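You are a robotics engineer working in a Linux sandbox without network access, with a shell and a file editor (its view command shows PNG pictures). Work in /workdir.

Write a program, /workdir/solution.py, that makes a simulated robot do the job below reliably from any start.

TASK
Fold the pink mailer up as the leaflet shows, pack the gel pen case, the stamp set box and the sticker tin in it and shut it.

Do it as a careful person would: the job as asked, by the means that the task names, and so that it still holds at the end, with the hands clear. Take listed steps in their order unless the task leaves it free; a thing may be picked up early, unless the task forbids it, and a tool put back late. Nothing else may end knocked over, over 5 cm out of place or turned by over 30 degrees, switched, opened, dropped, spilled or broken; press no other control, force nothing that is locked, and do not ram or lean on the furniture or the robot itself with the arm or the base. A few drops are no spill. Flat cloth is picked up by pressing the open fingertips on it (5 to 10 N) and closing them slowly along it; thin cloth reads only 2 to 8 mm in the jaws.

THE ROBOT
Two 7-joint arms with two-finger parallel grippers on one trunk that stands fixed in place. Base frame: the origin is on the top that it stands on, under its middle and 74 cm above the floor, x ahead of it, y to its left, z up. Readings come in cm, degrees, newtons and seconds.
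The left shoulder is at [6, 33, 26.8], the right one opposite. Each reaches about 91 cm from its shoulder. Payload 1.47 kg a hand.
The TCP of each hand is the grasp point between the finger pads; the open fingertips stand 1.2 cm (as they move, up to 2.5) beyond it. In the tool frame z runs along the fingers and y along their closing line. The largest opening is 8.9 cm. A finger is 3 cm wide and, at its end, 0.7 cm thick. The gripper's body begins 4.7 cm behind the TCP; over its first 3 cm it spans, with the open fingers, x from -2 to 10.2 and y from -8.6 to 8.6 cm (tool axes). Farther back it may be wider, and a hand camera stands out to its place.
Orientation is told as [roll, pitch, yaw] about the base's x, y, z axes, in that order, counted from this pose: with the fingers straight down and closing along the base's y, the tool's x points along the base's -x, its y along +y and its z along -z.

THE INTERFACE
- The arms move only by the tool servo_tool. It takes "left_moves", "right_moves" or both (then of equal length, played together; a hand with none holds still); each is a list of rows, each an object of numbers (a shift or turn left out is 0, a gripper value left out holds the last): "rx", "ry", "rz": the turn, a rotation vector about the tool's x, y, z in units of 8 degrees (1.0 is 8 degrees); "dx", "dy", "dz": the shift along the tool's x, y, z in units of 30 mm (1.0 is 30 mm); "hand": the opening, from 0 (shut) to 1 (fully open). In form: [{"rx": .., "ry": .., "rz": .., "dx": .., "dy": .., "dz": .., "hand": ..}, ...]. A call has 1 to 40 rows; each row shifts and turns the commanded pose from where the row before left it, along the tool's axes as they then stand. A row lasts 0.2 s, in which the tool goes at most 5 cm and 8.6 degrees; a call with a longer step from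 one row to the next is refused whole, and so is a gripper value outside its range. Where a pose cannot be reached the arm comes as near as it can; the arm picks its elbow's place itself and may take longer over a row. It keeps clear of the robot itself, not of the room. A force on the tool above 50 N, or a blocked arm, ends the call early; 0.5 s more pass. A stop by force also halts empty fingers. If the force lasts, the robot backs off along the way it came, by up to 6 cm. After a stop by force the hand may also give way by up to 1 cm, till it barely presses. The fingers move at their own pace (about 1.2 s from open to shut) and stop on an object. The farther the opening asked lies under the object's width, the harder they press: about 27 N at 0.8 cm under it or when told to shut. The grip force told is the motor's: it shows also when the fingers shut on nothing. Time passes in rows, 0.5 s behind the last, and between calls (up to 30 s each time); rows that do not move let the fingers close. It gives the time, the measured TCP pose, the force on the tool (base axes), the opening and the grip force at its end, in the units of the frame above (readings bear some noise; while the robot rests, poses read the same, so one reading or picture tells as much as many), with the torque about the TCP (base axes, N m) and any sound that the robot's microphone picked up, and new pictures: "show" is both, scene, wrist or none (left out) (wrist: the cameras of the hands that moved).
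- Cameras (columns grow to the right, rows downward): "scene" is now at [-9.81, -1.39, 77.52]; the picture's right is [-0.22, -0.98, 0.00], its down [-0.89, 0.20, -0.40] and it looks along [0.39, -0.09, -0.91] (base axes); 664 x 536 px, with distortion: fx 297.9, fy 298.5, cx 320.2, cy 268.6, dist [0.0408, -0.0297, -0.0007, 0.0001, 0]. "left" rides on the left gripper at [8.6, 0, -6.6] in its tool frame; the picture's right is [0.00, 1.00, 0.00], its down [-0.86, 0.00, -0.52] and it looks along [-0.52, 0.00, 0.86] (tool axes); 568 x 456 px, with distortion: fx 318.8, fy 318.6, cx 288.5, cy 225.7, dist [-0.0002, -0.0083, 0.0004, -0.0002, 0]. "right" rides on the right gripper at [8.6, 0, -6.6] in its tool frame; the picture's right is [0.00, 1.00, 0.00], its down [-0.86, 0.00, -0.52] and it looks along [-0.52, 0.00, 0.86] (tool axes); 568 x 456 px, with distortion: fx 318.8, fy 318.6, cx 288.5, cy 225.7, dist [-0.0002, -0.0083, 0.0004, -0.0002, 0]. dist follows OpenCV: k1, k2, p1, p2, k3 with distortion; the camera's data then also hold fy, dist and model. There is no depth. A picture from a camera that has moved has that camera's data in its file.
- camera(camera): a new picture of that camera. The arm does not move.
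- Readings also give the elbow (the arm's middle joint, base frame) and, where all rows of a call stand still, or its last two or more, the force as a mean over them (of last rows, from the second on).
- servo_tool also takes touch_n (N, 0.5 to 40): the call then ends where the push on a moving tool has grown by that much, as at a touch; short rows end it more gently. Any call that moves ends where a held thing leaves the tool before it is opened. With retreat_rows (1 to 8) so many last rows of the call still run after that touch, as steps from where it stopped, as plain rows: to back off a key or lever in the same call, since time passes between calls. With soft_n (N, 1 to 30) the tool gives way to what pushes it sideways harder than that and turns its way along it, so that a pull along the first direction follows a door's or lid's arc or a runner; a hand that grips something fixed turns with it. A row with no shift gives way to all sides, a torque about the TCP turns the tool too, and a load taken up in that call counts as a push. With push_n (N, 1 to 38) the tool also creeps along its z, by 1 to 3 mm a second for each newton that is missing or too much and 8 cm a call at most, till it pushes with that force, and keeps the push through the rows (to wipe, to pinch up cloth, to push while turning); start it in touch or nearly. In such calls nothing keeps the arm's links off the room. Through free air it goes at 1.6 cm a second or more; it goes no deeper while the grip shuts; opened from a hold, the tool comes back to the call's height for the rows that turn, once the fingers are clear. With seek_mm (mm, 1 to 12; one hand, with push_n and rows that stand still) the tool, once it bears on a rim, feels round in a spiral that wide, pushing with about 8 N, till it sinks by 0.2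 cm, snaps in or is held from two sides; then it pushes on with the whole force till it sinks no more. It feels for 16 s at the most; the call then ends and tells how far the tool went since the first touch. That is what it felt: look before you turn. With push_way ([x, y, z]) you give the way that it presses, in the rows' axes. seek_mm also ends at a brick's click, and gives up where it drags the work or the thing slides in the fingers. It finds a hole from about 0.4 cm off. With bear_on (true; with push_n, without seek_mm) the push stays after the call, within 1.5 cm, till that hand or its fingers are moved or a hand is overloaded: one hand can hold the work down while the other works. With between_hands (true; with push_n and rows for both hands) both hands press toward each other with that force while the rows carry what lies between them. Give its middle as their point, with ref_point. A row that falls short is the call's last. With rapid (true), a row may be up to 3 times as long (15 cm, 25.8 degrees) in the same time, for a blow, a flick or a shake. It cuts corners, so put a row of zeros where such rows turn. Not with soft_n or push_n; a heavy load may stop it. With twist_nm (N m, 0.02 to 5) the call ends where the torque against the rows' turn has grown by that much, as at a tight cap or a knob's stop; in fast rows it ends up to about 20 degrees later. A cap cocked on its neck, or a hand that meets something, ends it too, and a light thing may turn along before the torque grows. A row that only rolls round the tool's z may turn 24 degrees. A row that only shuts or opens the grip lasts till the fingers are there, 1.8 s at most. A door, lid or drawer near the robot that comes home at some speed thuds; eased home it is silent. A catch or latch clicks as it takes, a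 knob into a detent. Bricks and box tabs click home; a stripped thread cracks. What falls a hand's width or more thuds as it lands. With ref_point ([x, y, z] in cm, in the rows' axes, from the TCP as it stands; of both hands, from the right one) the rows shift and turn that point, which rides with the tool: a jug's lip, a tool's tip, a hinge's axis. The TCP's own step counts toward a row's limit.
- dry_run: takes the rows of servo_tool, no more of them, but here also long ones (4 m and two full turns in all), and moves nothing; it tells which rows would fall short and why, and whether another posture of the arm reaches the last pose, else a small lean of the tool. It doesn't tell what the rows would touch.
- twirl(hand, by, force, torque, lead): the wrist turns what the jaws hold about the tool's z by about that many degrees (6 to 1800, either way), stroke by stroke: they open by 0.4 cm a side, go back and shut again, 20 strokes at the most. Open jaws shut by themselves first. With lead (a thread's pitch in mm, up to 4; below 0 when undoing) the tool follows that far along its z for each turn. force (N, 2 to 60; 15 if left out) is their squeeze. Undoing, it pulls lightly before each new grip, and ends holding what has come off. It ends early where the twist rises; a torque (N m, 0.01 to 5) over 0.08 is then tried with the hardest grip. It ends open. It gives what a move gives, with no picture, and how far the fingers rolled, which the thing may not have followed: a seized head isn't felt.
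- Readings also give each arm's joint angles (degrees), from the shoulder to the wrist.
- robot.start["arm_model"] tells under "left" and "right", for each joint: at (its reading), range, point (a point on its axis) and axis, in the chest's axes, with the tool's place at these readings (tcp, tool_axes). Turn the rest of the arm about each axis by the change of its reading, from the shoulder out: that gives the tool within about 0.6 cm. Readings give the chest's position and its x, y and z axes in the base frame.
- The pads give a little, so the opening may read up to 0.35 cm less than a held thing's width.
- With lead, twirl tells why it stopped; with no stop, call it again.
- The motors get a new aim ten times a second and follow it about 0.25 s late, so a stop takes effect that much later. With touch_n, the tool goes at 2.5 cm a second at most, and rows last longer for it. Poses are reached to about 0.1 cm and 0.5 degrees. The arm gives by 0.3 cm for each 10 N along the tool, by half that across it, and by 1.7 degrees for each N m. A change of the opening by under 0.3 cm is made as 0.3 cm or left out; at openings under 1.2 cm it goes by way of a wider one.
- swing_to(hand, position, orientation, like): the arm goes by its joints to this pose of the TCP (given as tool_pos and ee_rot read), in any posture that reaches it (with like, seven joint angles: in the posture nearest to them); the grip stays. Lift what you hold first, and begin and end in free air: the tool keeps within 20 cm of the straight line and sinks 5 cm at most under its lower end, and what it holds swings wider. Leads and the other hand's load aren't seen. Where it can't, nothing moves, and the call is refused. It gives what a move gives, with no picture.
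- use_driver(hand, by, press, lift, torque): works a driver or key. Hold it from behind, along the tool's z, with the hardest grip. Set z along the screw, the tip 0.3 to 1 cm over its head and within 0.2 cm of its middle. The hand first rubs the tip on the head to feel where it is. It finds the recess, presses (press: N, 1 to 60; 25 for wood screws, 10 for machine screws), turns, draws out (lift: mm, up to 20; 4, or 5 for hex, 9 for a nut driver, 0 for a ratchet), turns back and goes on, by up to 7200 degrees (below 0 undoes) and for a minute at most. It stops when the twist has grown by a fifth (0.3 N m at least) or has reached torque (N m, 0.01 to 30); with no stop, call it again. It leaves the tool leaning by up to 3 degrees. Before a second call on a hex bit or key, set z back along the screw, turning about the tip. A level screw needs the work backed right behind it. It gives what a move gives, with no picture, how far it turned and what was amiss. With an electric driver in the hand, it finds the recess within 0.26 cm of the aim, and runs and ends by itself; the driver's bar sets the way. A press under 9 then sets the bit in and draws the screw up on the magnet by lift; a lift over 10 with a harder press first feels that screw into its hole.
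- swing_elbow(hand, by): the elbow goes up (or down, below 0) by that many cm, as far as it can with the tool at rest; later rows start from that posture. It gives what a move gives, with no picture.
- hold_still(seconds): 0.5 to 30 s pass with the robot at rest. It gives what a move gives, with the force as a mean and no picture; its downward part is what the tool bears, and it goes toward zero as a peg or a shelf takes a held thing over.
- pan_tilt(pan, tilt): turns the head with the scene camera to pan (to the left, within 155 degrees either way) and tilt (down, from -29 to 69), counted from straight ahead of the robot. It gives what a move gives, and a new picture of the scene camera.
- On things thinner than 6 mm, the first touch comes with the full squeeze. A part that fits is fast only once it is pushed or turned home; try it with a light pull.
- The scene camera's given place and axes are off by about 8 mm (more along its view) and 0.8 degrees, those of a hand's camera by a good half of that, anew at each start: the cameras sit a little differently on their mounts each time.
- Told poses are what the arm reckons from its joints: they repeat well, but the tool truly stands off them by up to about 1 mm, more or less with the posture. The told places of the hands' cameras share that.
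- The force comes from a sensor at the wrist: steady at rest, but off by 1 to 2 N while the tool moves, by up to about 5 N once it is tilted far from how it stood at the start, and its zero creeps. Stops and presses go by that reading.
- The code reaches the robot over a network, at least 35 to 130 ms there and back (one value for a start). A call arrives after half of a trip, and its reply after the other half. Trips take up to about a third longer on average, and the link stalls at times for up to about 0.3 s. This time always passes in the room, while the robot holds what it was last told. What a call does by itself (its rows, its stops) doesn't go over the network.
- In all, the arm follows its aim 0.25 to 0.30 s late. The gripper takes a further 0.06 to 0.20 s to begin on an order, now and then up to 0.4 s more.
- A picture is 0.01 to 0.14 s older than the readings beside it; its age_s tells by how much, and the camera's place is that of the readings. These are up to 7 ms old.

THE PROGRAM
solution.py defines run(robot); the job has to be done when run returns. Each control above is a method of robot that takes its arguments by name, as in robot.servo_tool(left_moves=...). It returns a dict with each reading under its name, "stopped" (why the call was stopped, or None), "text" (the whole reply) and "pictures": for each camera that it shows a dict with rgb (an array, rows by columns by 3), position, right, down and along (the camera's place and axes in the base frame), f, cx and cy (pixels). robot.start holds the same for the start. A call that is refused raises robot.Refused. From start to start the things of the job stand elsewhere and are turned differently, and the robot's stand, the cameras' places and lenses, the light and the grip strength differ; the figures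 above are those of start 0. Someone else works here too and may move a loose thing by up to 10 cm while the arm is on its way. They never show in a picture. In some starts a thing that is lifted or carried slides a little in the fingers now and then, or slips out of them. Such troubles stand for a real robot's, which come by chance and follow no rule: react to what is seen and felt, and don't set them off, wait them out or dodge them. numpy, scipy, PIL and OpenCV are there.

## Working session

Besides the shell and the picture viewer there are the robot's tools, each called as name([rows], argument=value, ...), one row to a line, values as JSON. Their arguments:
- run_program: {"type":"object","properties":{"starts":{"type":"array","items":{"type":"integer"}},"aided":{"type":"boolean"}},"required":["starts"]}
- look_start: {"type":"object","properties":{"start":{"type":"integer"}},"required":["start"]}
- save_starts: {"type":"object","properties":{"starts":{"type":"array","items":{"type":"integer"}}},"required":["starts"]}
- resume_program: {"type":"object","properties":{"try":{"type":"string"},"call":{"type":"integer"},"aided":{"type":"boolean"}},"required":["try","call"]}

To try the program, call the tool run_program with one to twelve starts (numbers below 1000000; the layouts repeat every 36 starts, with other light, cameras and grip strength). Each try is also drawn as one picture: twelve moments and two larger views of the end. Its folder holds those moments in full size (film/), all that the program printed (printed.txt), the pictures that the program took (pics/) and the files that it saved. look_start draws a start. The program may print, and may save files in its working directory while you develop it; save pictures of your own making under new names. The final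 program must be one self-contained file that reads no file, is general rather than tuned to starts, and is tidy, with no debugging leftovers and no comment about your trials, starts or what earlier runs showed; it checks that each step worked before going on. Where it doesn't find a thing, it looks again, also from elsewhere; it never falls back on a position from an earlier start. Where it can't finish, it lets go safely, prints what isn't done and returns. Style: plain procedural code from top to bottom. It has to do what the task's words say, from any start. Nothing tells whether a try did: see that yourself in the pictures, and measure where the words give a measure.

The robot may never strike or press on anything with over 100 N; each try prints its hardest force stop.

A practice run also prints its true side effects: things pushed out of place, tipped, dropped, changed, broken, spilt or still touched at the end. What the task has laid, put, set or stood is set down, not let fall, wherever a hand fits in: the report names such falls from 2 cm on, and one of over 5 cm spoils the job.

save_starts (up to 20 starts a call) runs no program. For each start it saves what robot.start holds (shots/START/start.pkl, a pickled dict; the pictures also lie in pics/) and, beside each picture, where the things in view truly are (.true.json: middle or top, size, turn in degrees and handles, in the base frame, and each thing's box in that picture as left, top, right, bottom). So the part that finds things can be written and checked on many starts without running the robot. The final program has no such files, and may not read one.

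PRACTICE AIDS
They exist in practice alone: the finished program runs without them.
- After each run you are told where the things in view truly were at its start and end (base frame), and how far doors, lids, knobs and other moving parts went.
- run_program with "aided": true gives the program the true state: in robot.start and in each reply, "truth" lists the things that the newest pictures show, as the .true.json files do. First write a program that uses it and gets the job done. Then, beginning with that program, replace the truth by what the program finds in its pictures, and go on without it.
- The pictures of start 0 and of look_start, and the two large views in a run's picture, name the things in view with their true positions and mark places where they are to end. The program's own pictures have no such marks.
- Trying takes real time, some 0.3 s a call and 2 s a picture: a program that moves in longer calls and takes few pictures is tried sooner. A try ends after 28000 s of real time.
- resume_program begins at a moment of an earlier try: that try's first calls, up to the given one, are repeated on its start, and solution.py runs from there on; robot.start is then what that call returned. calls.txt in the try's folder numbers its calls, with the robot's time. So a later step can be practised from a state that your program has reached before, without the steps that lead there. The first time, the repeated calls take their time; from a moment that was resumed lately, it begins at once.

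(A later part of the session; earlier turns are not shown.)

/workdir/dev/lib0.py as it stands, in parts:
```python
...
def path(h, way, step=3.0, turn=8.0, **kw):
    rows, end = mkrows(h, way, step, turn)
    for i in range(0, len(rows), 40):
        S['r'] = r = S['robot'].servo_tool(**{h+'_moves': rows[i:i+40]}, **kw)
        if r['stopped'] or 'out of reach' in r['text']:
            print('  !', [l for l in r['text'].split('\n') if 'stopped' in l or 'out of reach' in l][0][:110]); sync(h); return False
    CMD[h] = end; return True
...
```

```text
truly, at the start (base frame, cm): pink mailer middle [17.5, -16.4, 0.2], turned 45.0 degrees; gel pen case middle [42.1, 3.7, 1.4], turned 155.0 degrees; pink mailer inside top [17.2, -16.1, 0.3], turned 45.0 degrees; stamp set box middle [45.7, 11.4, 1.5], turned 155.0 degrees; sticker tin middle [49.2, 19.1, 1.4], turned 155.0 degrees; order board middle [45.7, 11.4, 0.3], turned 155.0 degrees; pink mailer right inner wall middle [31.9, -2.1, 0.2], turned to 0.0 degrees (shut 90.0, open 0.0); pink mailer right front ear middle [32.2, -14.5, 0.2], turned to -0.0 degrees (shut 90.0, open 0.0); pink mailer front wall middle [23.9, -22.9, 0.2], turned to 0.0 degrees (shut 90.0, open 0.0); pink mailer right wall top middle [29.3, -4.7, 0.2], turned to 0.0 degrees (shut 90.0, open 0.0); pink mailer right outer wall middle [26.7, -7.3, 0.2], turned to -0.0 degrees (shut 90.0, open 0.0); pink mailer right back ear middle [19.5, -1.7, 0.2], turned to 0.0 degrees (shut 90.0, open 0.0); burnisher middle [71.1, 26.5, 1.2], turned 49.0 degrees; pink mailer left front ear middle [15.5, -31.1, 0.2], turned to -0.0 degrees (shut 90.0, open 0.0); pink mailer back wall middle [11.1, -10.0, 0.2], turned to -0.0 degrees (shut 90.0, open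 0.0); caddy middle [63.3, 40.0, 1.8], turned 45.0 degrees
truly, at the end (base frame, cm): pink mailer middle [25.9, -1.0, 0.3], turned 101.0 degrees; gel pen case middle [43.8, 6.8, 1.4], turned 151.0 degrees; pink mailer inside top [25.5, -1.1, 0.4], turned 101.0 degrees; stamp set box middle [47.9, 14.2, 1.5], turned 152.0 degrees; sticker tin middle [51.9, 21.7, 1.4], turned 151.0 degrees; pink mailer right front ear middle [29.9, 10.1, 4.1], turned to 68.6 degrees (shut 90.0, open 0.0); pink mailer front wall middle [33.6, 0.5, 2.8], turned to 50.8 degrees (shut 90.0, open 0.0); pink mailer tuck flap middle [12.2, -3.4, 19.5], turned to -0.0 degrees (shut 90.0, open 0.0); pink mailer lid middle [15.5, -2.8, 11.6], turned to 0.2 degrees (shut 90.0, open 0.0); pink mailer left front ear middle [35.8, -11.1, 2.9], turned to -0.4 degrees (shut 90.0, open 0.0); pink mailer left lid wing middle [17.6, -13.6, 11.7], turned to 1.3 degrees (shut 90.0, open 0.0); pink mailer right lid wing middle [13.5, 7.9, 11.5], turned to 0.4 degrees (shut 90.0, open 0.0); pink mailer right wall top middle [22.8, 15.3, 0.2], turned to -0.1 degrees (shut 90.0, open 0.0); pink mailer right inner wall middle [22.2, 18.9, 0.2], turned to -0.1 degrees (shut 90.0, open 0.0); pink mailer back wall middle [19.0, -2.3, 3.4], turned to 66.9 degrees (shut 90.0, open 0.0); pink mailer right outer wall middle [23.5, 11.7, 0.2], turned to 0.8 degrees (shut 90.0, open 0.0)
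truly, parts that move: pink mailer right inner wall turns from 90 (shut) to 0 (open) degrees: 0 at the start, -0.1 to 0 on the way, -0.1 at the end; pink mailer right front ear turns from 90 (shut) to 0 (open) degrees: -0 at the start, -0 to 164.7 on the way, 68.6 at the end; pink mailer front wall turns from 90 (shut) to 0 (open) degrees: 0 at the start, -41 to 95.6 on the way, 50.8 at the end; pink mailer right wall top turns from 90 (shut) to 0 (open) degrees: 0 at the start, -0.1 to 0 on the way, -0.1 at the end; pink mailer right outer wall turns from 90 (shut) to 0 (open) degrees: -0 at the start, -0.9 to 1.9 on the way, 0.8 at the end; pink mailer right back ear turns from 90 (shut) to 0 (open) degrees: 0 at the start, 0 to 0.9 on the way, 0.9 at the end; pink mailer left front ear turns from 90 (shut) to 0 (open) degrees: -0 at the start, -0.4 to 0.4 on the way, -0.4 at the end; pink mailer back wall turns from 90 (shut) to 0 (open) degrees: -0 at the start, -0.5 to 134.3 on the way, 66.9 at the end
Not done: folding the mailer, packing it, shutting it; the left hand could not get to its place.

start 90995: the program ran to its end; ended at 579 s after 312 calls; force stops 0; side effects: none; picture: runs/125_start90995/film.png
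truly, at the start (base frame, cm): pink mailer middle [23.2, -31.0, 0.2], turned 122.0 degrees; gel pen case middle [27.1, 6.7, 1.4], turned -155.0 degrees; pink mailer inside top [22.8, -31.2, 0.3], turned 122.0 degrees; stamp set box middle [23.6, 14.4, 1.5], turned -155.0 degrees; sticker tin middle [20.0, 22.1, 1.4], turned -155.0 degrees; pink mailer left front ear middle [37.1, -36.2, 0.2], turned to -0.0 degrees (shut 90.0, open 0.0); pink mailer left inner wall middle [34.0, -48.1, 0.2], turned to 0.0 degrees (shut 90.0, open 0.0); pink mailer left wall top middle [32.1, -45.1, 0.2], turned to 0.0 degrees (shut 90.0, open 0.0); pink mailer left outer wall middle [30.1, -41.9, 0.2], turned to -0.0 degrees (shut 90.0, open 0.0); pink mailer front wall middle [30.9, -26.2, 0.2], turned to 0.0 degrees (shut 90.0, open 0.0); pink mailer left back ear middle [21.9, -45.8, 0.2], turned to 0.0 degrees (shut 90.0, open 0.0); pink mailer right front ear middle [24.5, -16.2, 0.2], turned to -0.0 degrees (shut 90.0, open 0.0); order board middle [23.6, 14.4, 0.3], turned -155.0 degrees; pink mailer back wall middle [15.5, -35.9, 0.2], turned to -0.0 degrees (shut 90.0, open 0.0); pink mailer right outer wall middle [16.3, -20.1, 0.2], turned to -0.0 degrees (shut 90.0, open 0.0)
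truly, at the end (base frame, cm): pink mailer middle [38.8, -24.3, 0.2], turned 90.0 degrees; gel pen case middle [39.9, -24.6, 1.1], turned -91.0 degrees; stamp set box middle [39.3, -23.6, 2.8], turned 90.0 degrees; sticker tin middle [38.6, -24.4, 4.4], turned -90.0 degrees; pink mailer right wall top middle [38.9, -15.0, 6.9], turned to 84.4 degrees (shut 90.0, open 0.0); pink mailer right lid wing middle [38.7, -16.0, 4.2], turned to 94.8 degrees (shut 90.0, open 0.0); pink mailer right inner wall middle [38.9, -15.4, 3.6], turned to 94.9 degrees (shut 90.0, open 0.0); pink mailer right outer wall middle [38.9, -14.7, 3.5], turned to 89.6 degrees (shut 90.0, open 0.0); pink mailer lid middle [38.7, -24.3, 6.7], turned to 91.5 degrees (shut 90.0, open 0.0); pink mailer left wall top middle [38.7, -33.5, 6.9], turned to 88.3 degrees (shut 90.0, open 0.0); pink mailer back wall middle [33.1, -24.2, 3.5], turned to 90.3 degrees (shut 90.0, open 0.0); pink mailer tuck flap middle [44.3, -24.3, 3.5], turned to 88.1 degrees (shut 90.0, open 0.0); pink mailer front wall middle [44.6, -24.3, 3.5], turned to 90.1 degrees (shut 90.0, open 0.0); pink mailer left outer wall middle [38.7, -33.9, 3.5], turned to 89.6 degrees (shut 90.0, open 0.0); pink mailer left lid wing middle [38.6, -32.3, 4.2], turned to 98.4 degrees (shut 90.0, open 0.0); pink mailer left inner wall middle [38.7, -33.1, 3.6], turned to 91.1 degrees (shut 90.0, open 0.0)
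truly, parts that move: pink mailer left front ear turns from 90 (shut) to 0 (open) degrees: -0 at the start, -0 to 164 on the way, 89.5 at the end; pink mailer left inner wall turns from 90 (shut) to 0 (open) degrees: 0 at the start, 0 to 109.2 on the way, 91.1 at the end; pink mailer left wall top turns from 90 (shut) to 0 (open) degrees: 0 at the start, 0 to 89.9 on the way, 88.3 at the end; pink mailer left outer wall turns from 90 (shut) to 0 (open) degrees: -0 at the start, -1.8 to 90 on the way, 89.6 at the end; pink mailer front wall turns from 90 (shut) to 0 (open) degrees: 0 at the start, -43.9 to 91.1 on the way, 90.1 at the end; pink mailer left back ear turns from 90 (shut) to 0 (open) degrees: 0 at the start, -1 to 158.2 on the way, 89.5 at the end; pink mailer right front ear turns from 90 (shut) to 0 (open) degrees: -0 at the start, -0 to 164.6 on the way, 89.5 at the end; pink mailer back wall turns from 90 (shut) to 0 (open) degrees: -0 at the start, -0 to 137.2 on the way, 90.3 at the end
Done: the mailer is folded, packed and shut.

start 334598: the program ran to its end; ended at 560 s after 303 calls; force stops 0; side effects: none; picture: runs/125_start334598/film.png
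truly, at the start (base frame, cm): pink mailer middle [37.6, 19.6, 0.2], turned 111.0 degrees; gel pen case middle [15.6, 68.0, 1.4], turned 9.0 degrees; pink mailer inside top [37.2, 19.4, 0.3], turned 111.0 degrees; stamp set box middle [16.9, 59.6, 1.5], turned 9.0 degrees; sticker tin middle [18.1, 51.2, 1.4], turned 9.0 degrees; pink mailer left outer wall middle [42.3, 7.5, 0.2], turned to 0.0 degrees (shut 90.0, open 0.0); pink mailer left back ear middle [33.6, 5.3, 0.2], turned to 0.0 degrees (shut 90.0, open 0.0); pink mailer left wall top middle [43.7, 4.1, 0.2], turned to 0.0 degrees (shut 90.0, open 0.0); pink mailer left inner wall middle [45.0, 0.7, 0.2], turned to 0.0 degrees (shut 90.0, open 0.0); order board middle [16.9, 59.6, 0.3], turned 9.0 degrees; pink mailer left front ear middle [50.2, 11.9, 0.2], turned to -0.0 degrees (shut 90.0, open 0.0); pink mailer back wall middle [29.1, 16.2, 0.2], turned to 0.0 degrees (shut 90.0, open 0.0); pink mailer left lid wing middle [24.8, 2.8, 0.2], turned to 0.0 degrees (shut 90.0, open 0.0); pink mailer front wall middle [46.0, 22.9, 0.2], turned to -0.0 degrees (shut 90.0, open 0.0); pink mailer lid middle [20.8, 13.0, 0.2], turned to 0.0 degrees (shut 90.0, open 0.0); caddy middle [26.5, 93.0, 1.8], turned 90.0 degrees
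truly, at the end (base frame, cm): pink mailer middle [42.4, 19.7, 0.2], turned 92.0 degrees; pink mailer left wall top middle [42.6, 10.4, 6.9], turned to 82.2 degrees (shut 90.0, open 0.0); pink mailer left lid wing middle [42.3, 11.4, 4.3], turned to 94.0 degrees (shut 90.0, open 0.0); pink mailer left inner wall middle [42.6, 10.8, 3.6], turned to 97.1 degrees (shut 90.0, open 0.0); pink mailer left outer wall middle [42.6, 10.1, 3.5], turned to 89.6 degrees (shut 90.0, open 0.0); pink mailer lid middle [42.2, 19.7, 6.8], turned to 91.4 degrees (shut 90.0, open 0.0); pink mailer right wall top middle [42.1, 29.0, 6.9], turned to 88.3 degrees (shut 90.0, open 0.0); pink mailer tuck flap middle [47.8, 19.9, 3.7], turned to 88.2 degrees (shut 90.0, open 0.0); pink mailer back wall middle [36.6, 19.6, 3.5], turned to 89.5 degrees (shut 90.0, open 0.0); pink mailer front wall middle [48.1, 19.9, 3.5], turned to 90.4 degrees (shut 90.0, open 0.0); pink mailer right outer wall middle [42.1, 29.3, 3.5], turned to 89.6 degrees (shut 90.0, open 0.0); pink mailer right lid wing middle [41.9, 27.8, 4.3], turned to 98.9 degrees (shut 90.0, open 0.0); pink mailer right inner wall middle [42.1, 28.6, 3.6], turned to 91.1 degrees (shut 90.0, open 0.0); order board middle [16.9, 59.6, 0.3], turned 9.0 degrees
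truly, parts that move: pink mailer left outer wall turns from 90 (shut) to 0 (open) degrees: 0 at the start, -0.5 to 90.5 on the way, 89.6 at the end; pink mailer left back ear turns from 90 (shut) to 0 (open) degrees: 0 at the start, 0 to 161.3 on the way, 89.5 at the end; pink mailer left wall top turns from 90 (shut) to 0 (open) degrees: 0 at the start, 0 to 82.2 on the way, 82.2 at the end; pink mailer left inner wall turns from 90 (shut) to 0 (open) degrees: 0 at the start, 0 to 103.6 on the way, 97.1 at the end; pink mailer left front ear turns from 90 (shut) to 0 (open) degrees: -0 at the start, -0 to 163.6 on the way, 89.5 at the end; pink mailer back wall turns from 90 (shut) to 0 (open) degrees: 0 at the start, 0 to 137.3 on the way, 89.5 at the end; pink mailer left lid wing turns from 90 (shut) to 0 (open) degrees: 0 at the start, 0 to 163 on the way, 94 at the end; pink mailer front wall turns from 90 (shut) to 0 (open) degrees: -0 at the start, -43.8 to 91 on the way, 90.4 at the end
Done: the mailer is folded, packed and shut.

start 267786: the program ran to its end; ended at 599 s after 324 calls; force stops 0; side effects: none; picture: runs/125_start267786/film.png
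truly, at the start (base frame, cm): pink mailer middle [31.2, -28.4, 0.2], turned 89.0 degrees; gel pen case middle [14.2, 11.0, 1.4], turned 83.0 degrees; pink mailer inside top [30.8, -28.3, 0.3], turned 89.0 degrees; stamp set box middle [22.7, 10.0, 1.5], turned 83.0 degrees; sticker tin middle [31.1, 9.0, 1.4], turned 83.0 degrees; pink mailer left front ear middle [39.9, -40.4, 0.2], turned to -0.0 degrees (shut 90.0, open 0.0); pink mailer front wall middle [40.3, -28.6, 0.2], turned to 0.0 degrees (shut 90.0, open 0.0); pink mailer right inner wall middle [31.7, -8.1, 0.2], turned to 0.0 degrees (shut 90.0, open 0.0); pink mailer left outer wall middle [31.0, -41.3, 0.2], turned to -0.0 degrees (shut 90.0, open 0.0); pink mailer right wall top middle [31.6, -11.7, 0.2], turned to 0.0 degrees (shut 90.0, open 0.0); order board middle [22.7, 10.0, 0.3], turned 83.0 degrees; pink mailer left wall top middle [30.9, -45.0, 0.2], turned to 0.0 degrees (shut 90.0, open 0.0); pink mailer left inner wall middle [30.8, -48.6, 0.2], turned to 0.0 degrees (shut 90.0, open 0.0); pink mailer right front ear middle [40.5, -16.7, 0.2], turned to -0.0 degrees (shut 90.0, open 0.0); pink mailer right outer wall middle [31.5, -15.4, 0.2], turned to -0.0 degrees (shut 90.0, open 0.0); pink mailer left back ear middle [22.0, -40.0, 0.2], turned to 0.0 degrees (shut 90.0, open 0.0)
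truly, at the end (base frame, cm): pink mailer middle [44.3, -29.0, 0.2], turned 91.0 degrees; gel pen case middle [45.6, -28.7, 1.1], turned 92.0 degrees; pink mailer inside top [43.9, -29.0, 0.3], turned 91.0 degrees; stamp set box middle [45.1, -29.0, 2.8], turned 91.0 degrees; sticker tin middle [44.5, -29.0, 4.4], turned 90.0 degrees; pink mailer right wall top middle [44.1, -19.7, 6.9], turned to 86.2 degrees (shut 90.0, open 0.0); pink mailer right lid wing middle [43.9, -20.8, 4.3], turned to 97.1 degrees (shut 90.0, open 0.0); pink mailer right inner wall middle [44.2, -20.1, 3.6], turned to 93.1 degrees (shut 90.0, open 0.0); pink mailer right outer wall middle [44.1, -19.4, 3.5], turned to 89.6 degrees (shut 90.0, open 0.0); pink mailer lid middle [44.1, -29.0, 6.8], turned to 91.2 degrees (shut 90.0, open 0.0); pink mailer tuck flap middle [49.7, -28.8, 3.7], turned to 88.4 degrees (shut 90.0, open 0.0); pink mailer back wall middle [38.5, -29.1, 3.5], turned to 89.4 degrees (shut 90.0, open 0.0); pink mailer front wall middle [50.1, -28.8, 3.5], turned to 90.3 degrees (shut 90.0, open 0.0); pink mailer left wall top middle [44.5, -38.2, 6.9], turned to 84.2 degrees (shut 90.0, open 0.0); pink mailer left outer wall middle [44.5, -38.6, 3.5], turned to 89.6 degrees (shut 90.0, open 0.0); pink mailer left lid wing middle [44.2, -37.0, 4.3], turned to 98.9 degrees (shut 90.0, open 0.0)
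truly, parts that move: pink mailer left front ear turns from 90 (shut) to 0 (open) degrees: -0 at the start, -0 to 164.3 on the way, 89.5 at the end; pink mailer front wall turns from 90 (shut) to 0 (open) degrees: 0 at the start, -41.7 to 91.1 on the way, 90.3 at the end; pink mailer right inner wall turns from 90 (shut) to 0 (open) degrees: 0 at the start, 0 to 105.3 on the way, 93.1 at the end; pink mailer left outer wall turns from 90 (shut) to 0 (open) degrees: -0 at the start, -2.1 to 89.7 on the way, 89.6 at the end; pink mailer right wall top turns from 90 (shut) to 0 (open) degrees: 0 at the start, 0 to 88.5 on the way, 86.2 at the end; pink mailer left wall top turns from 90 (shut) to 0 (open) degrees: 0 at the start, 0 to 84.3 on the way, 84.2 at the end; pink mailer left inner wall turns from 90 (shut) to 0 (open) degrees: 0 at the start, 0 to 101.4 on the way, 95.1 at the end; pink mailer right front ear turns from 90 (shut) to 0 (open) degrees: -0 at the start, -0 to 163.9 on the way, 89.5 at the end
Done: the mailer is folded, packed and shut.
```

View /workdir/runs/125_start773183/film.png

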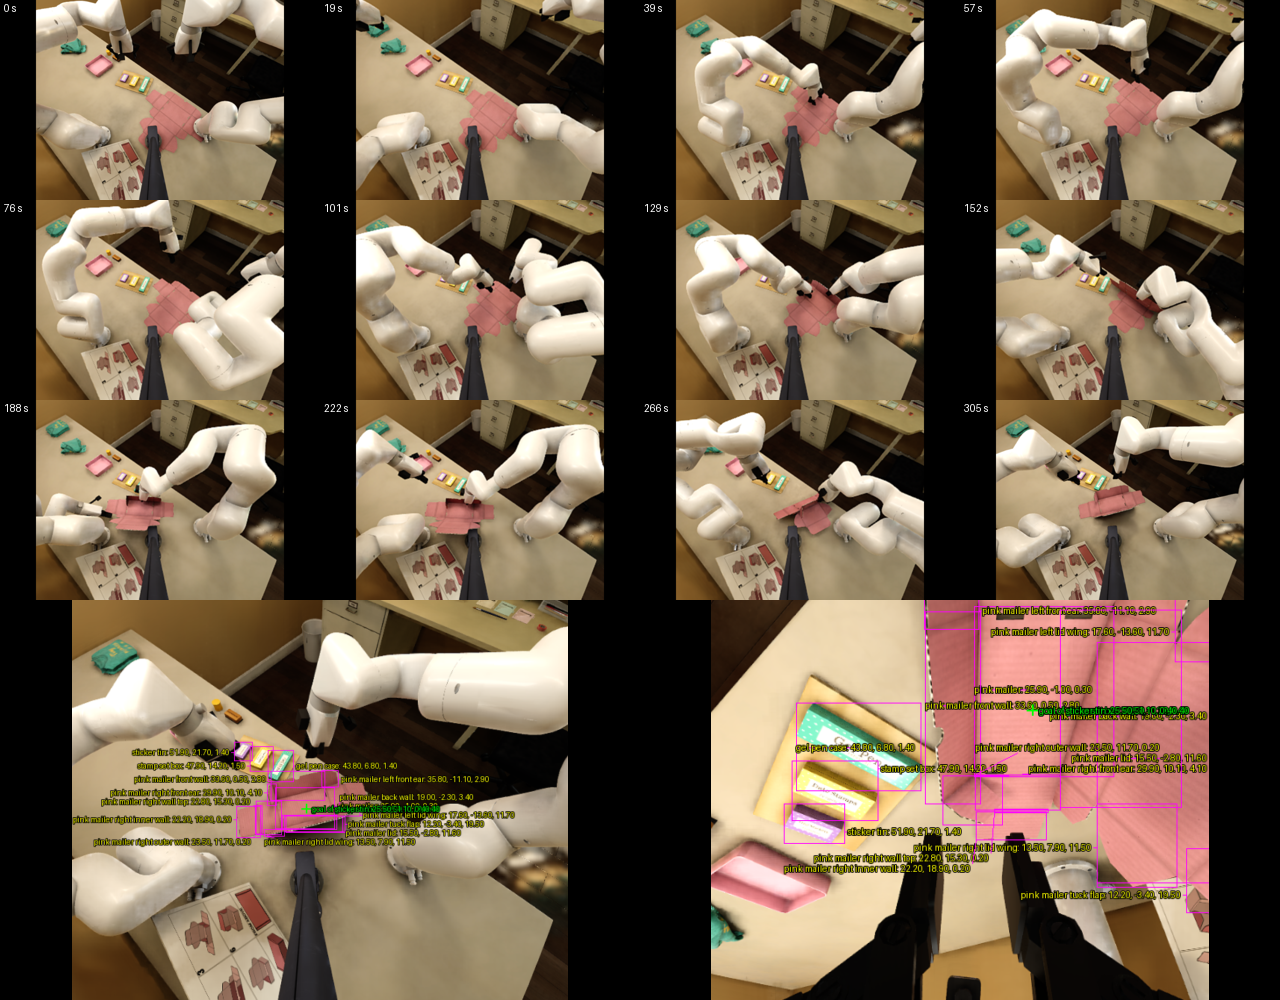

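View /workdir/runs/125_start334598/film.png

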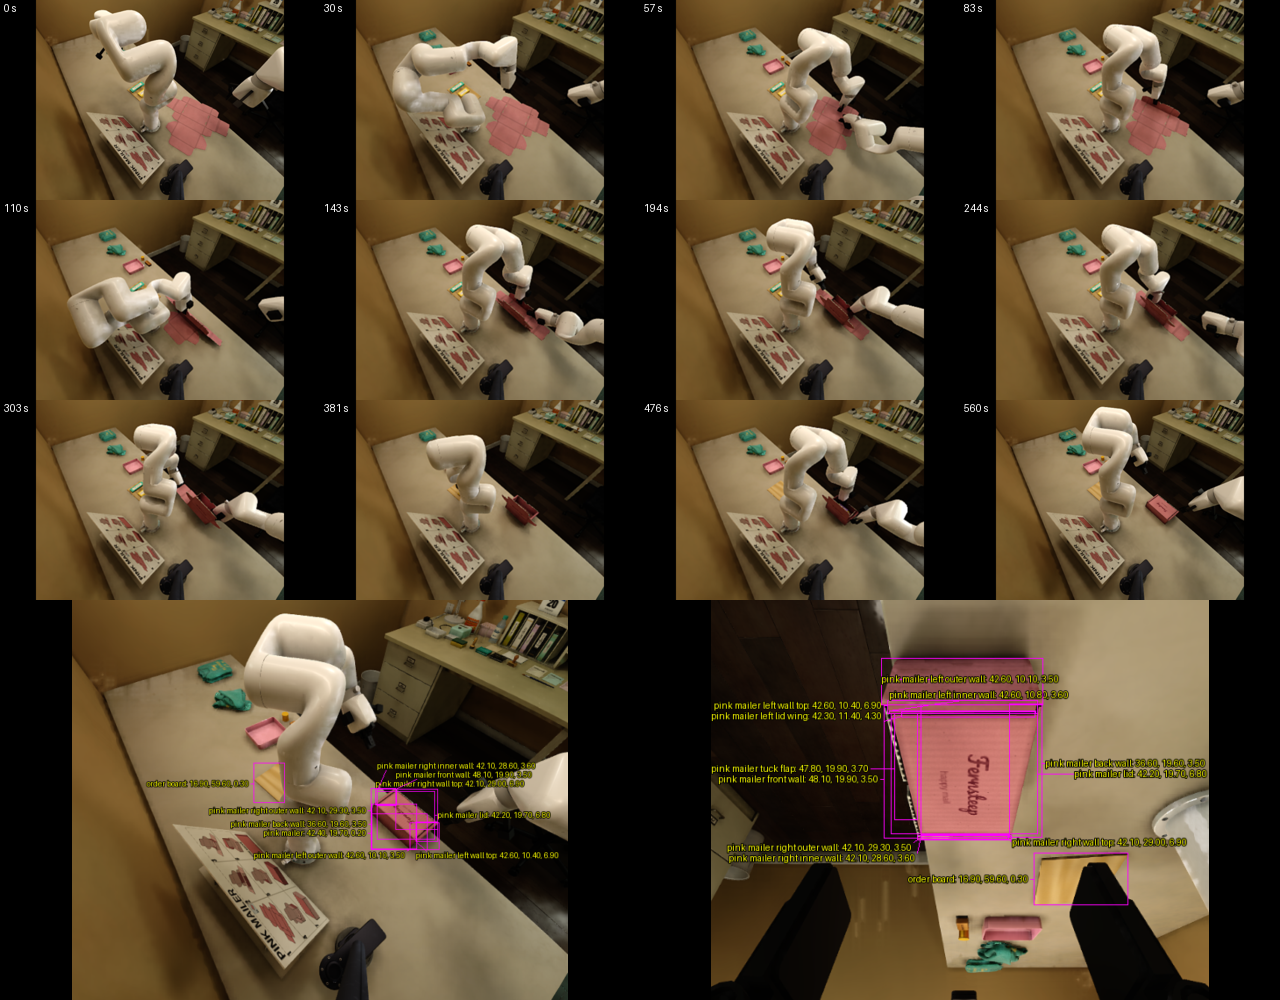

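```bash
cd /workdir/runs/125_start773183; ls; cat printed.txt; cut -c1-260 calls.txt | tail -120
```

```text
calls.txt
film
film.png
pics
printed.txt
solution.py
Not done: folding the mailer, packing it, shutting it; the left hand could not get to its place.
46 84.6 s camera
47 88.0 s servo_tool
48 88.0 s camera
49 93.8 s servo_tool
50 95.7 s servo_tool
51 96.9 s swing_to
52 98.8 s servo_tool
53 100.8 s servo_tool
54 100.8 s camera
55 102.6 s servo_tool
56 103.6 s servo_tool
57 104.8 s servo_tool
58 106.0 s servo_tool
59 107.1 s servo_tool
60 107.9 s servo_tool
61 108.7 s servo_tool
62 108.8 s camera
63 110.9 s servo_tool
64 111.7 s servo_tool
65 112.5 s servo_tool
66 113.3 s servo_tool
67 115.0 s servo_tool
68 115.9 s servo_tool
69 117.5 s servo_tool
70 118.6 s servo_tool
71 121.6 s servo_tool
72 125.3 s servo_tool
73 127.7 s servo_tool
74 128.7 s servo_tool
75 130.2 s servo_tool
76 135.4 s servo_tool
77 136.6 s servo_tool
78 138.0 s servo_tool
79 139.0 s servo_tool
80 139.1 s camera
81 141.6 s servo_tool
82 143.0 s servo_tool
83 144.0 s servo_tool
84 144.8 s servo_tool
85 145.7 s servo_tool
86 148.9 s servo_tool
87 149.7 s servo_tool
88 152.1 s servo_tool
89 154.5 s servo_tool
90 155.9 s servo_tool
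91 157.3 s servo_tool
92 158.1 s servo_tool
93 161.2 s servo_tool
94 162.6 s servo_tool
95 163.8 s servo_tool
96 163.9 s camera
97 169.1 s servo_tool
98 176.8 s servo_tool
99 177.8 s servo_tool
100 177.9 s camera
101 181.4 s servo_tool
102 184.9 s hold_still
103 187.5 s servo_tool
104 189.0 s servo_tool
105 190.2 s servo_tool
106 192.6 s servo_tool
107 195.0 s servo_tool
108 196.5 s servo_tool
109 198.7 s servo_tool
110 199.9 s servo_tool
111 200.9 s servo_tool
112 204.8 s servo_tool
113 205.8 s servo_tool
114 207.2 s servo_tool
115 208.7 s swing_to
116 210.1 s servo_tool
117 210.2 s camera
118 214.7 s servo_tool
119 215.7 s servo_tool
120 216.9 s servo_tool
121 218.3 s servo_tool
122 219.6 s servo_tool
123 222.4 s servo_tool
124 227.3 s servo_tool
125 231.1 s servo_tool
126 231.9 s servo_tool
127 233.0 s servo_tool
128 233.0 s camera
129 236.0 s servo_tool
130 237.4 s servo_tool
131 238.5 s servo_tool
132 239.3 s servo_tool
133 242.1 s servo_tool
134 242.9 s servo_tool
135 243.8 s servo_tool
136 244.7 s servo_tool
137 245.5 s servo_tool
138 246.3 s servo_tool
139 249.1 s servo_tool
140 252.3 s servo_tool
141 253.3 s servo_tool
142 254.4 s servo_tool
143 255.6 s servo_tool
144 266.1 s hold_still
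145 269.4 s servo_tool
146 270.8 s servo_tool
147 271.6 s servo_tool
148 272.4 s servo_tool
149 273.2 s servo_tool
150 274.1 s servo_tool
151 275.3 s servo_tool
152 276.8 s servo_tool
153 282.9 s swing_to
154 284.4 s servo_tool
155 284.4 s camera
156 289.8 s servo_tool
157 292.6 s servo_tool
158 293.6 s servo_tool
159 293.7 s camera
160 295.7 s servo_tool
161 298.0 s servo_tool
162 300.6 s servo_tool
163 302.2 s servo_tool
164 303.1 s servo_tool
165 305.1 s servo_tool
```

```bash
cd /workdir/runs/125_start334598; ls pics | grep png | tail -40 | tr '\n' ' '; echo; grep -n camera calls.txt | tail -25 | tr '\n' ';'
cd /workdir; python3 - <<'E'
from PIL import Image, ImageDraw
import glob,os
fs=sorted(glob.glob('runs/125_start334598/pics/*.png'))[-30:]
W,H=284,228
im=Image.new('RGB',(6*W,5*H))
for i,f in enumerate(fs):
    a=Image.open(f).convert('RGB').resize((W,H)); ImageDraw.Draw(a).text((3,3),os.path.basename(f),fill=(255,255,0)); im.paste(a,((i%6)*W,(i//6)*H))
im.save('/tmp/m334598.png')
E
cmp solution.py runs/125_start334598/solution.py && echo "same as run"; grep -nE "open\(|truth|pickle|imwrite|\.save\(|np\.load" solution.py
```

```text
000_left.png 000_right.png 000_scene.png 003_left.png 006_right.png 008_left.png 011_right.png 017_left.png 019_left.png 022_right.png 024_right.png 028_left.png 036_left.png 059_right.png 092_right.png 101_right.png 113_left.png 123_left.png 146_right.png 170_right.png 177_right.png 202_left.png 209_left.png 225_left.png 231_left.png 233_left.png 246_left.png 248_left.png 250_left.png 263_left.png 266_left.png 268_left.png 282_left.png 286_left.png 295_right.png 299_right.png 312_left.png 316_left.png 320_left.png 344_left.png 
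80:80 158.7 s camera;90:90 175.1 s camera;98:98 201.6 s camera;119:119 228.1 s camera;141:141 253.9 s camera;147:147 262.6 s camera;170:170 298.1 s camera;176:176 306.4 s camera;191:191 328.7 s camera;196:196 346.4 s camera;198:198 348.8 s camera;210:210 370.6 s camera;212:212 376.6 s camera;214:214 378.7 s camera;226:226 398.9 s camera;228:228 407.7 s camera;230:230 409.4 s camera;243:243 435.2 s camera;247:247 446.2 s camera;255:255 456.8 s camera;259:259 469.2 s camera;271:271 487.6 s camera;275:275 500.0 s camera;278:278 503.0 s camera;301:301 556.7 s camera;same as run
```

View /tmp/m334598.png

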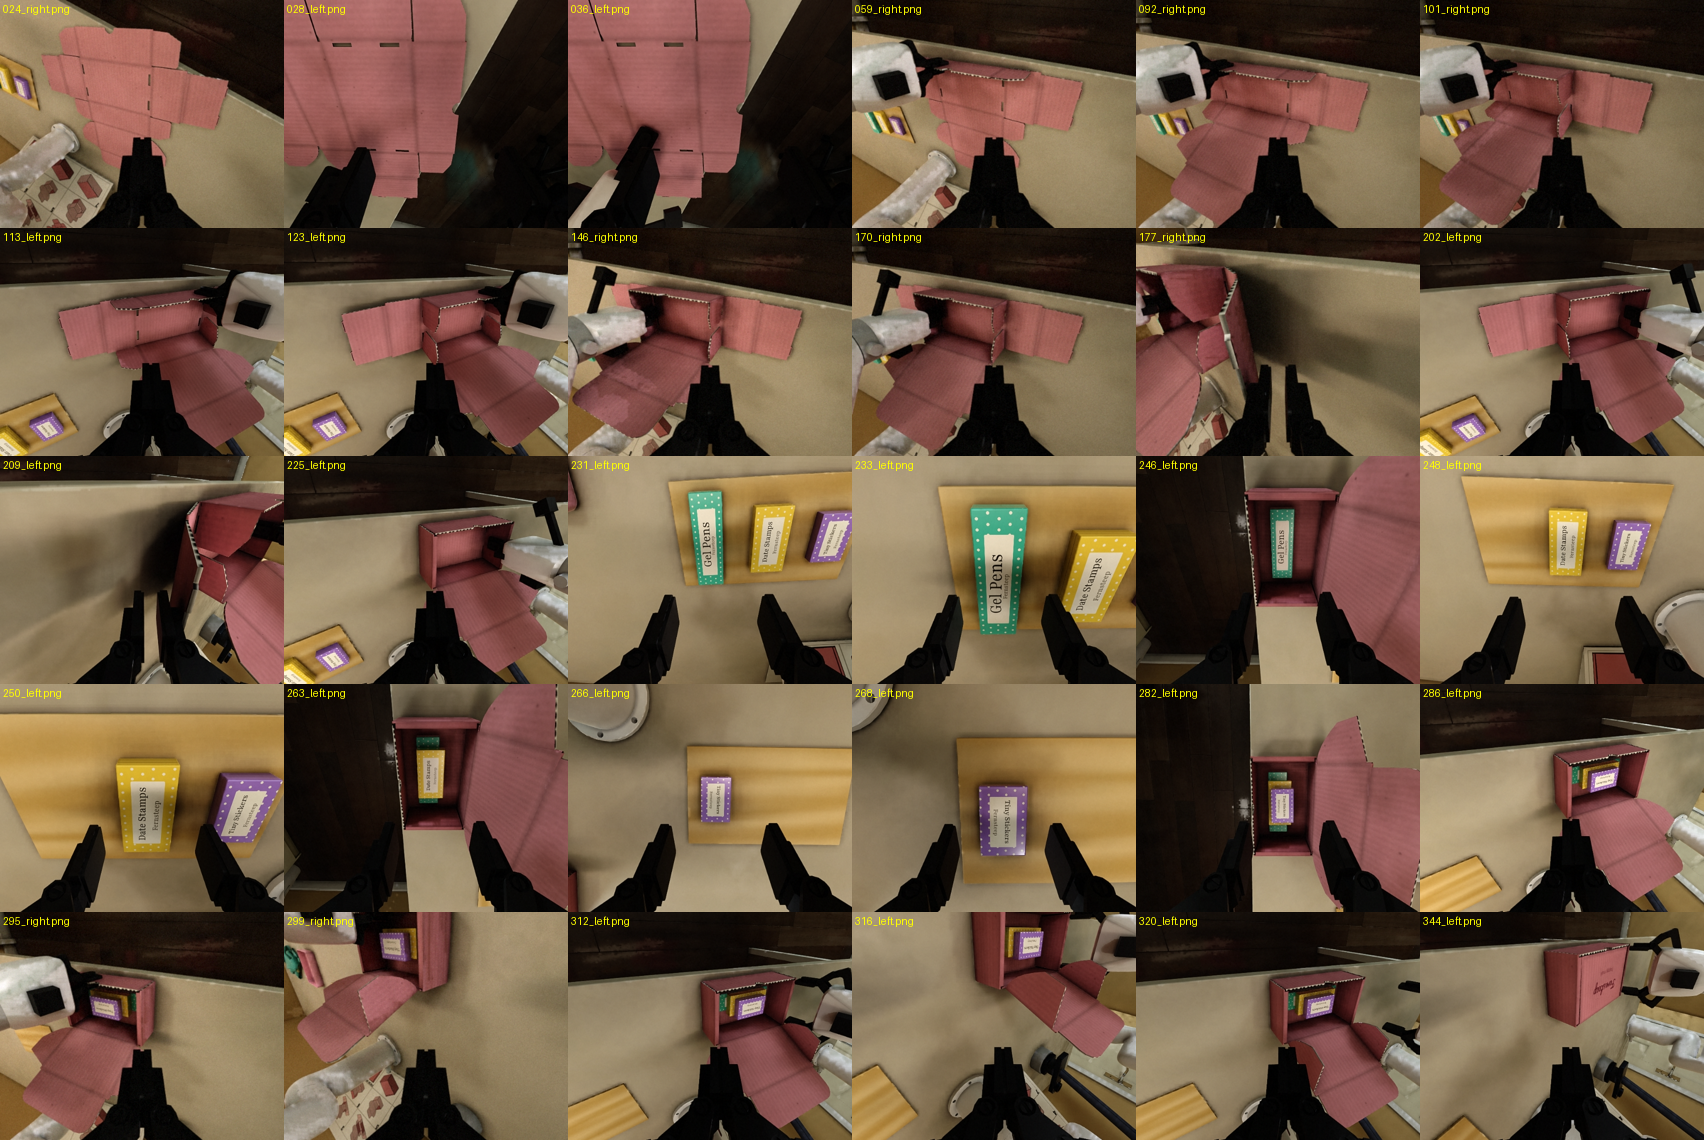

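```bash
cd /workdir; python3 - <<'E'
from PIL import Image, ImageDraw
import glob,os
S=[236989,418357,86437,352637]
W,H=240,193
im=Image.new('RGB',(8*W,4*H))
for r,s in enumerate(S):
    fs=sorted(glob.glob(f'runs/125_start{s}/pics/*.png'))[-8:]
    for i,f in enumerate(fs):
        a=Image.open(f).convert('RGB').resize((W,H)); ImageDraw.Draw(a).text((3,3),f'{s} '+os.path.basename(f),fill=(255,255,0)); im.paste(a,(i*W,r*H))
im.save('/tmp/m4.png')
E
cat runs/125_start*/printed.txt | sort | uniq -c
```

```text
     11 Done: the mailer is folded, packed and shut.
      1 Not done: folding the mailer, packing it, shutting it; the left hand could not get to its place.
```

View /tmp/m4.png

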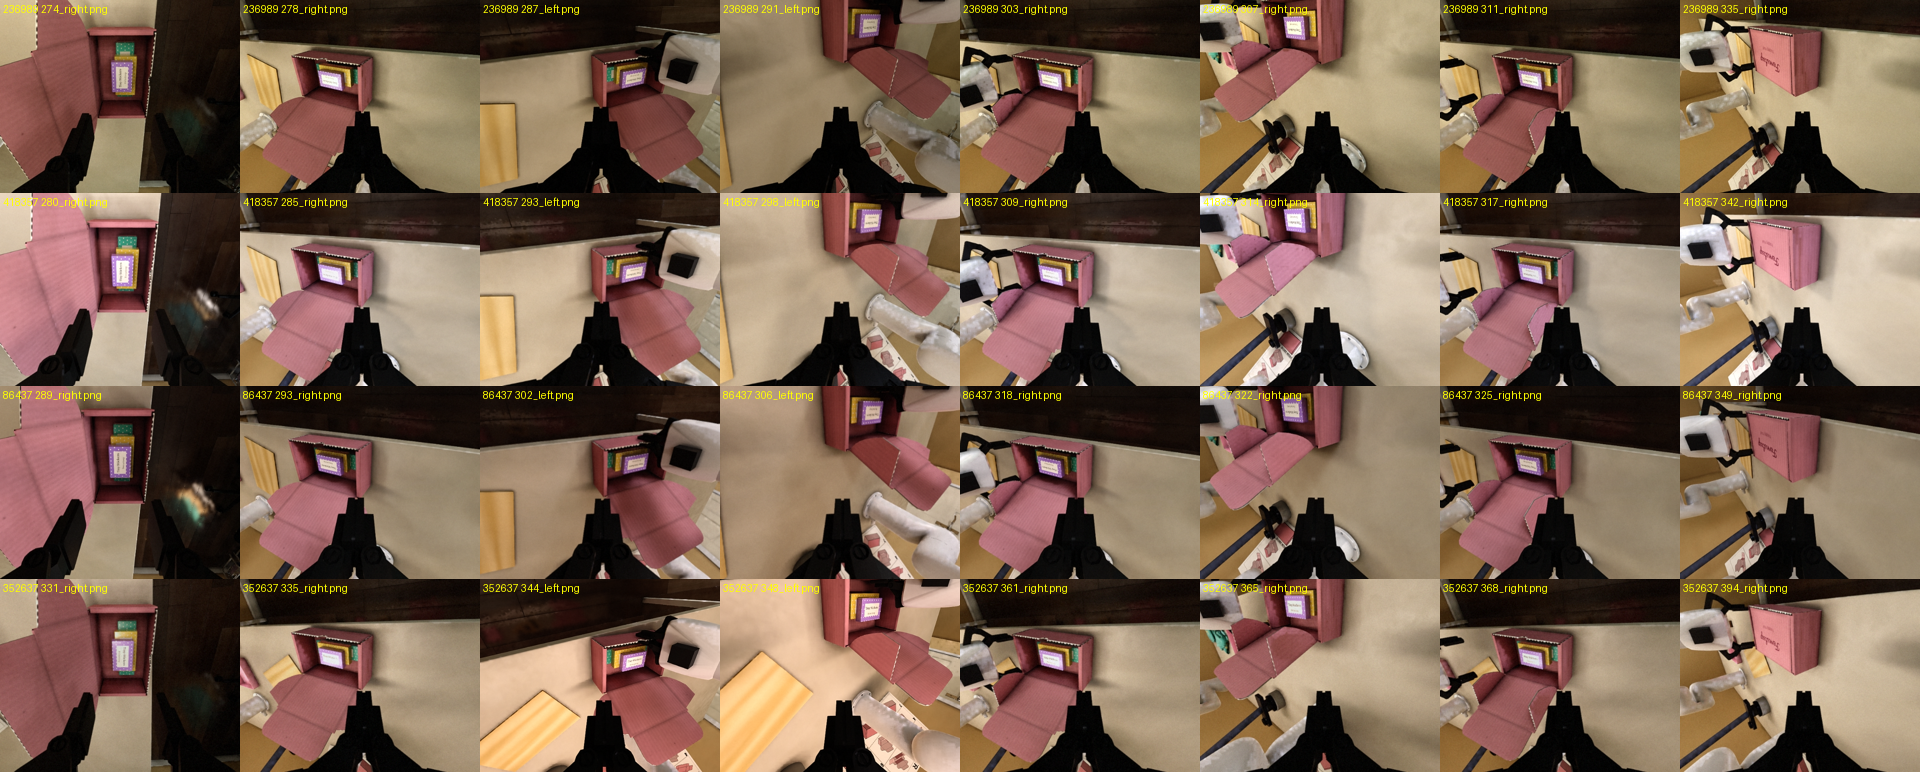

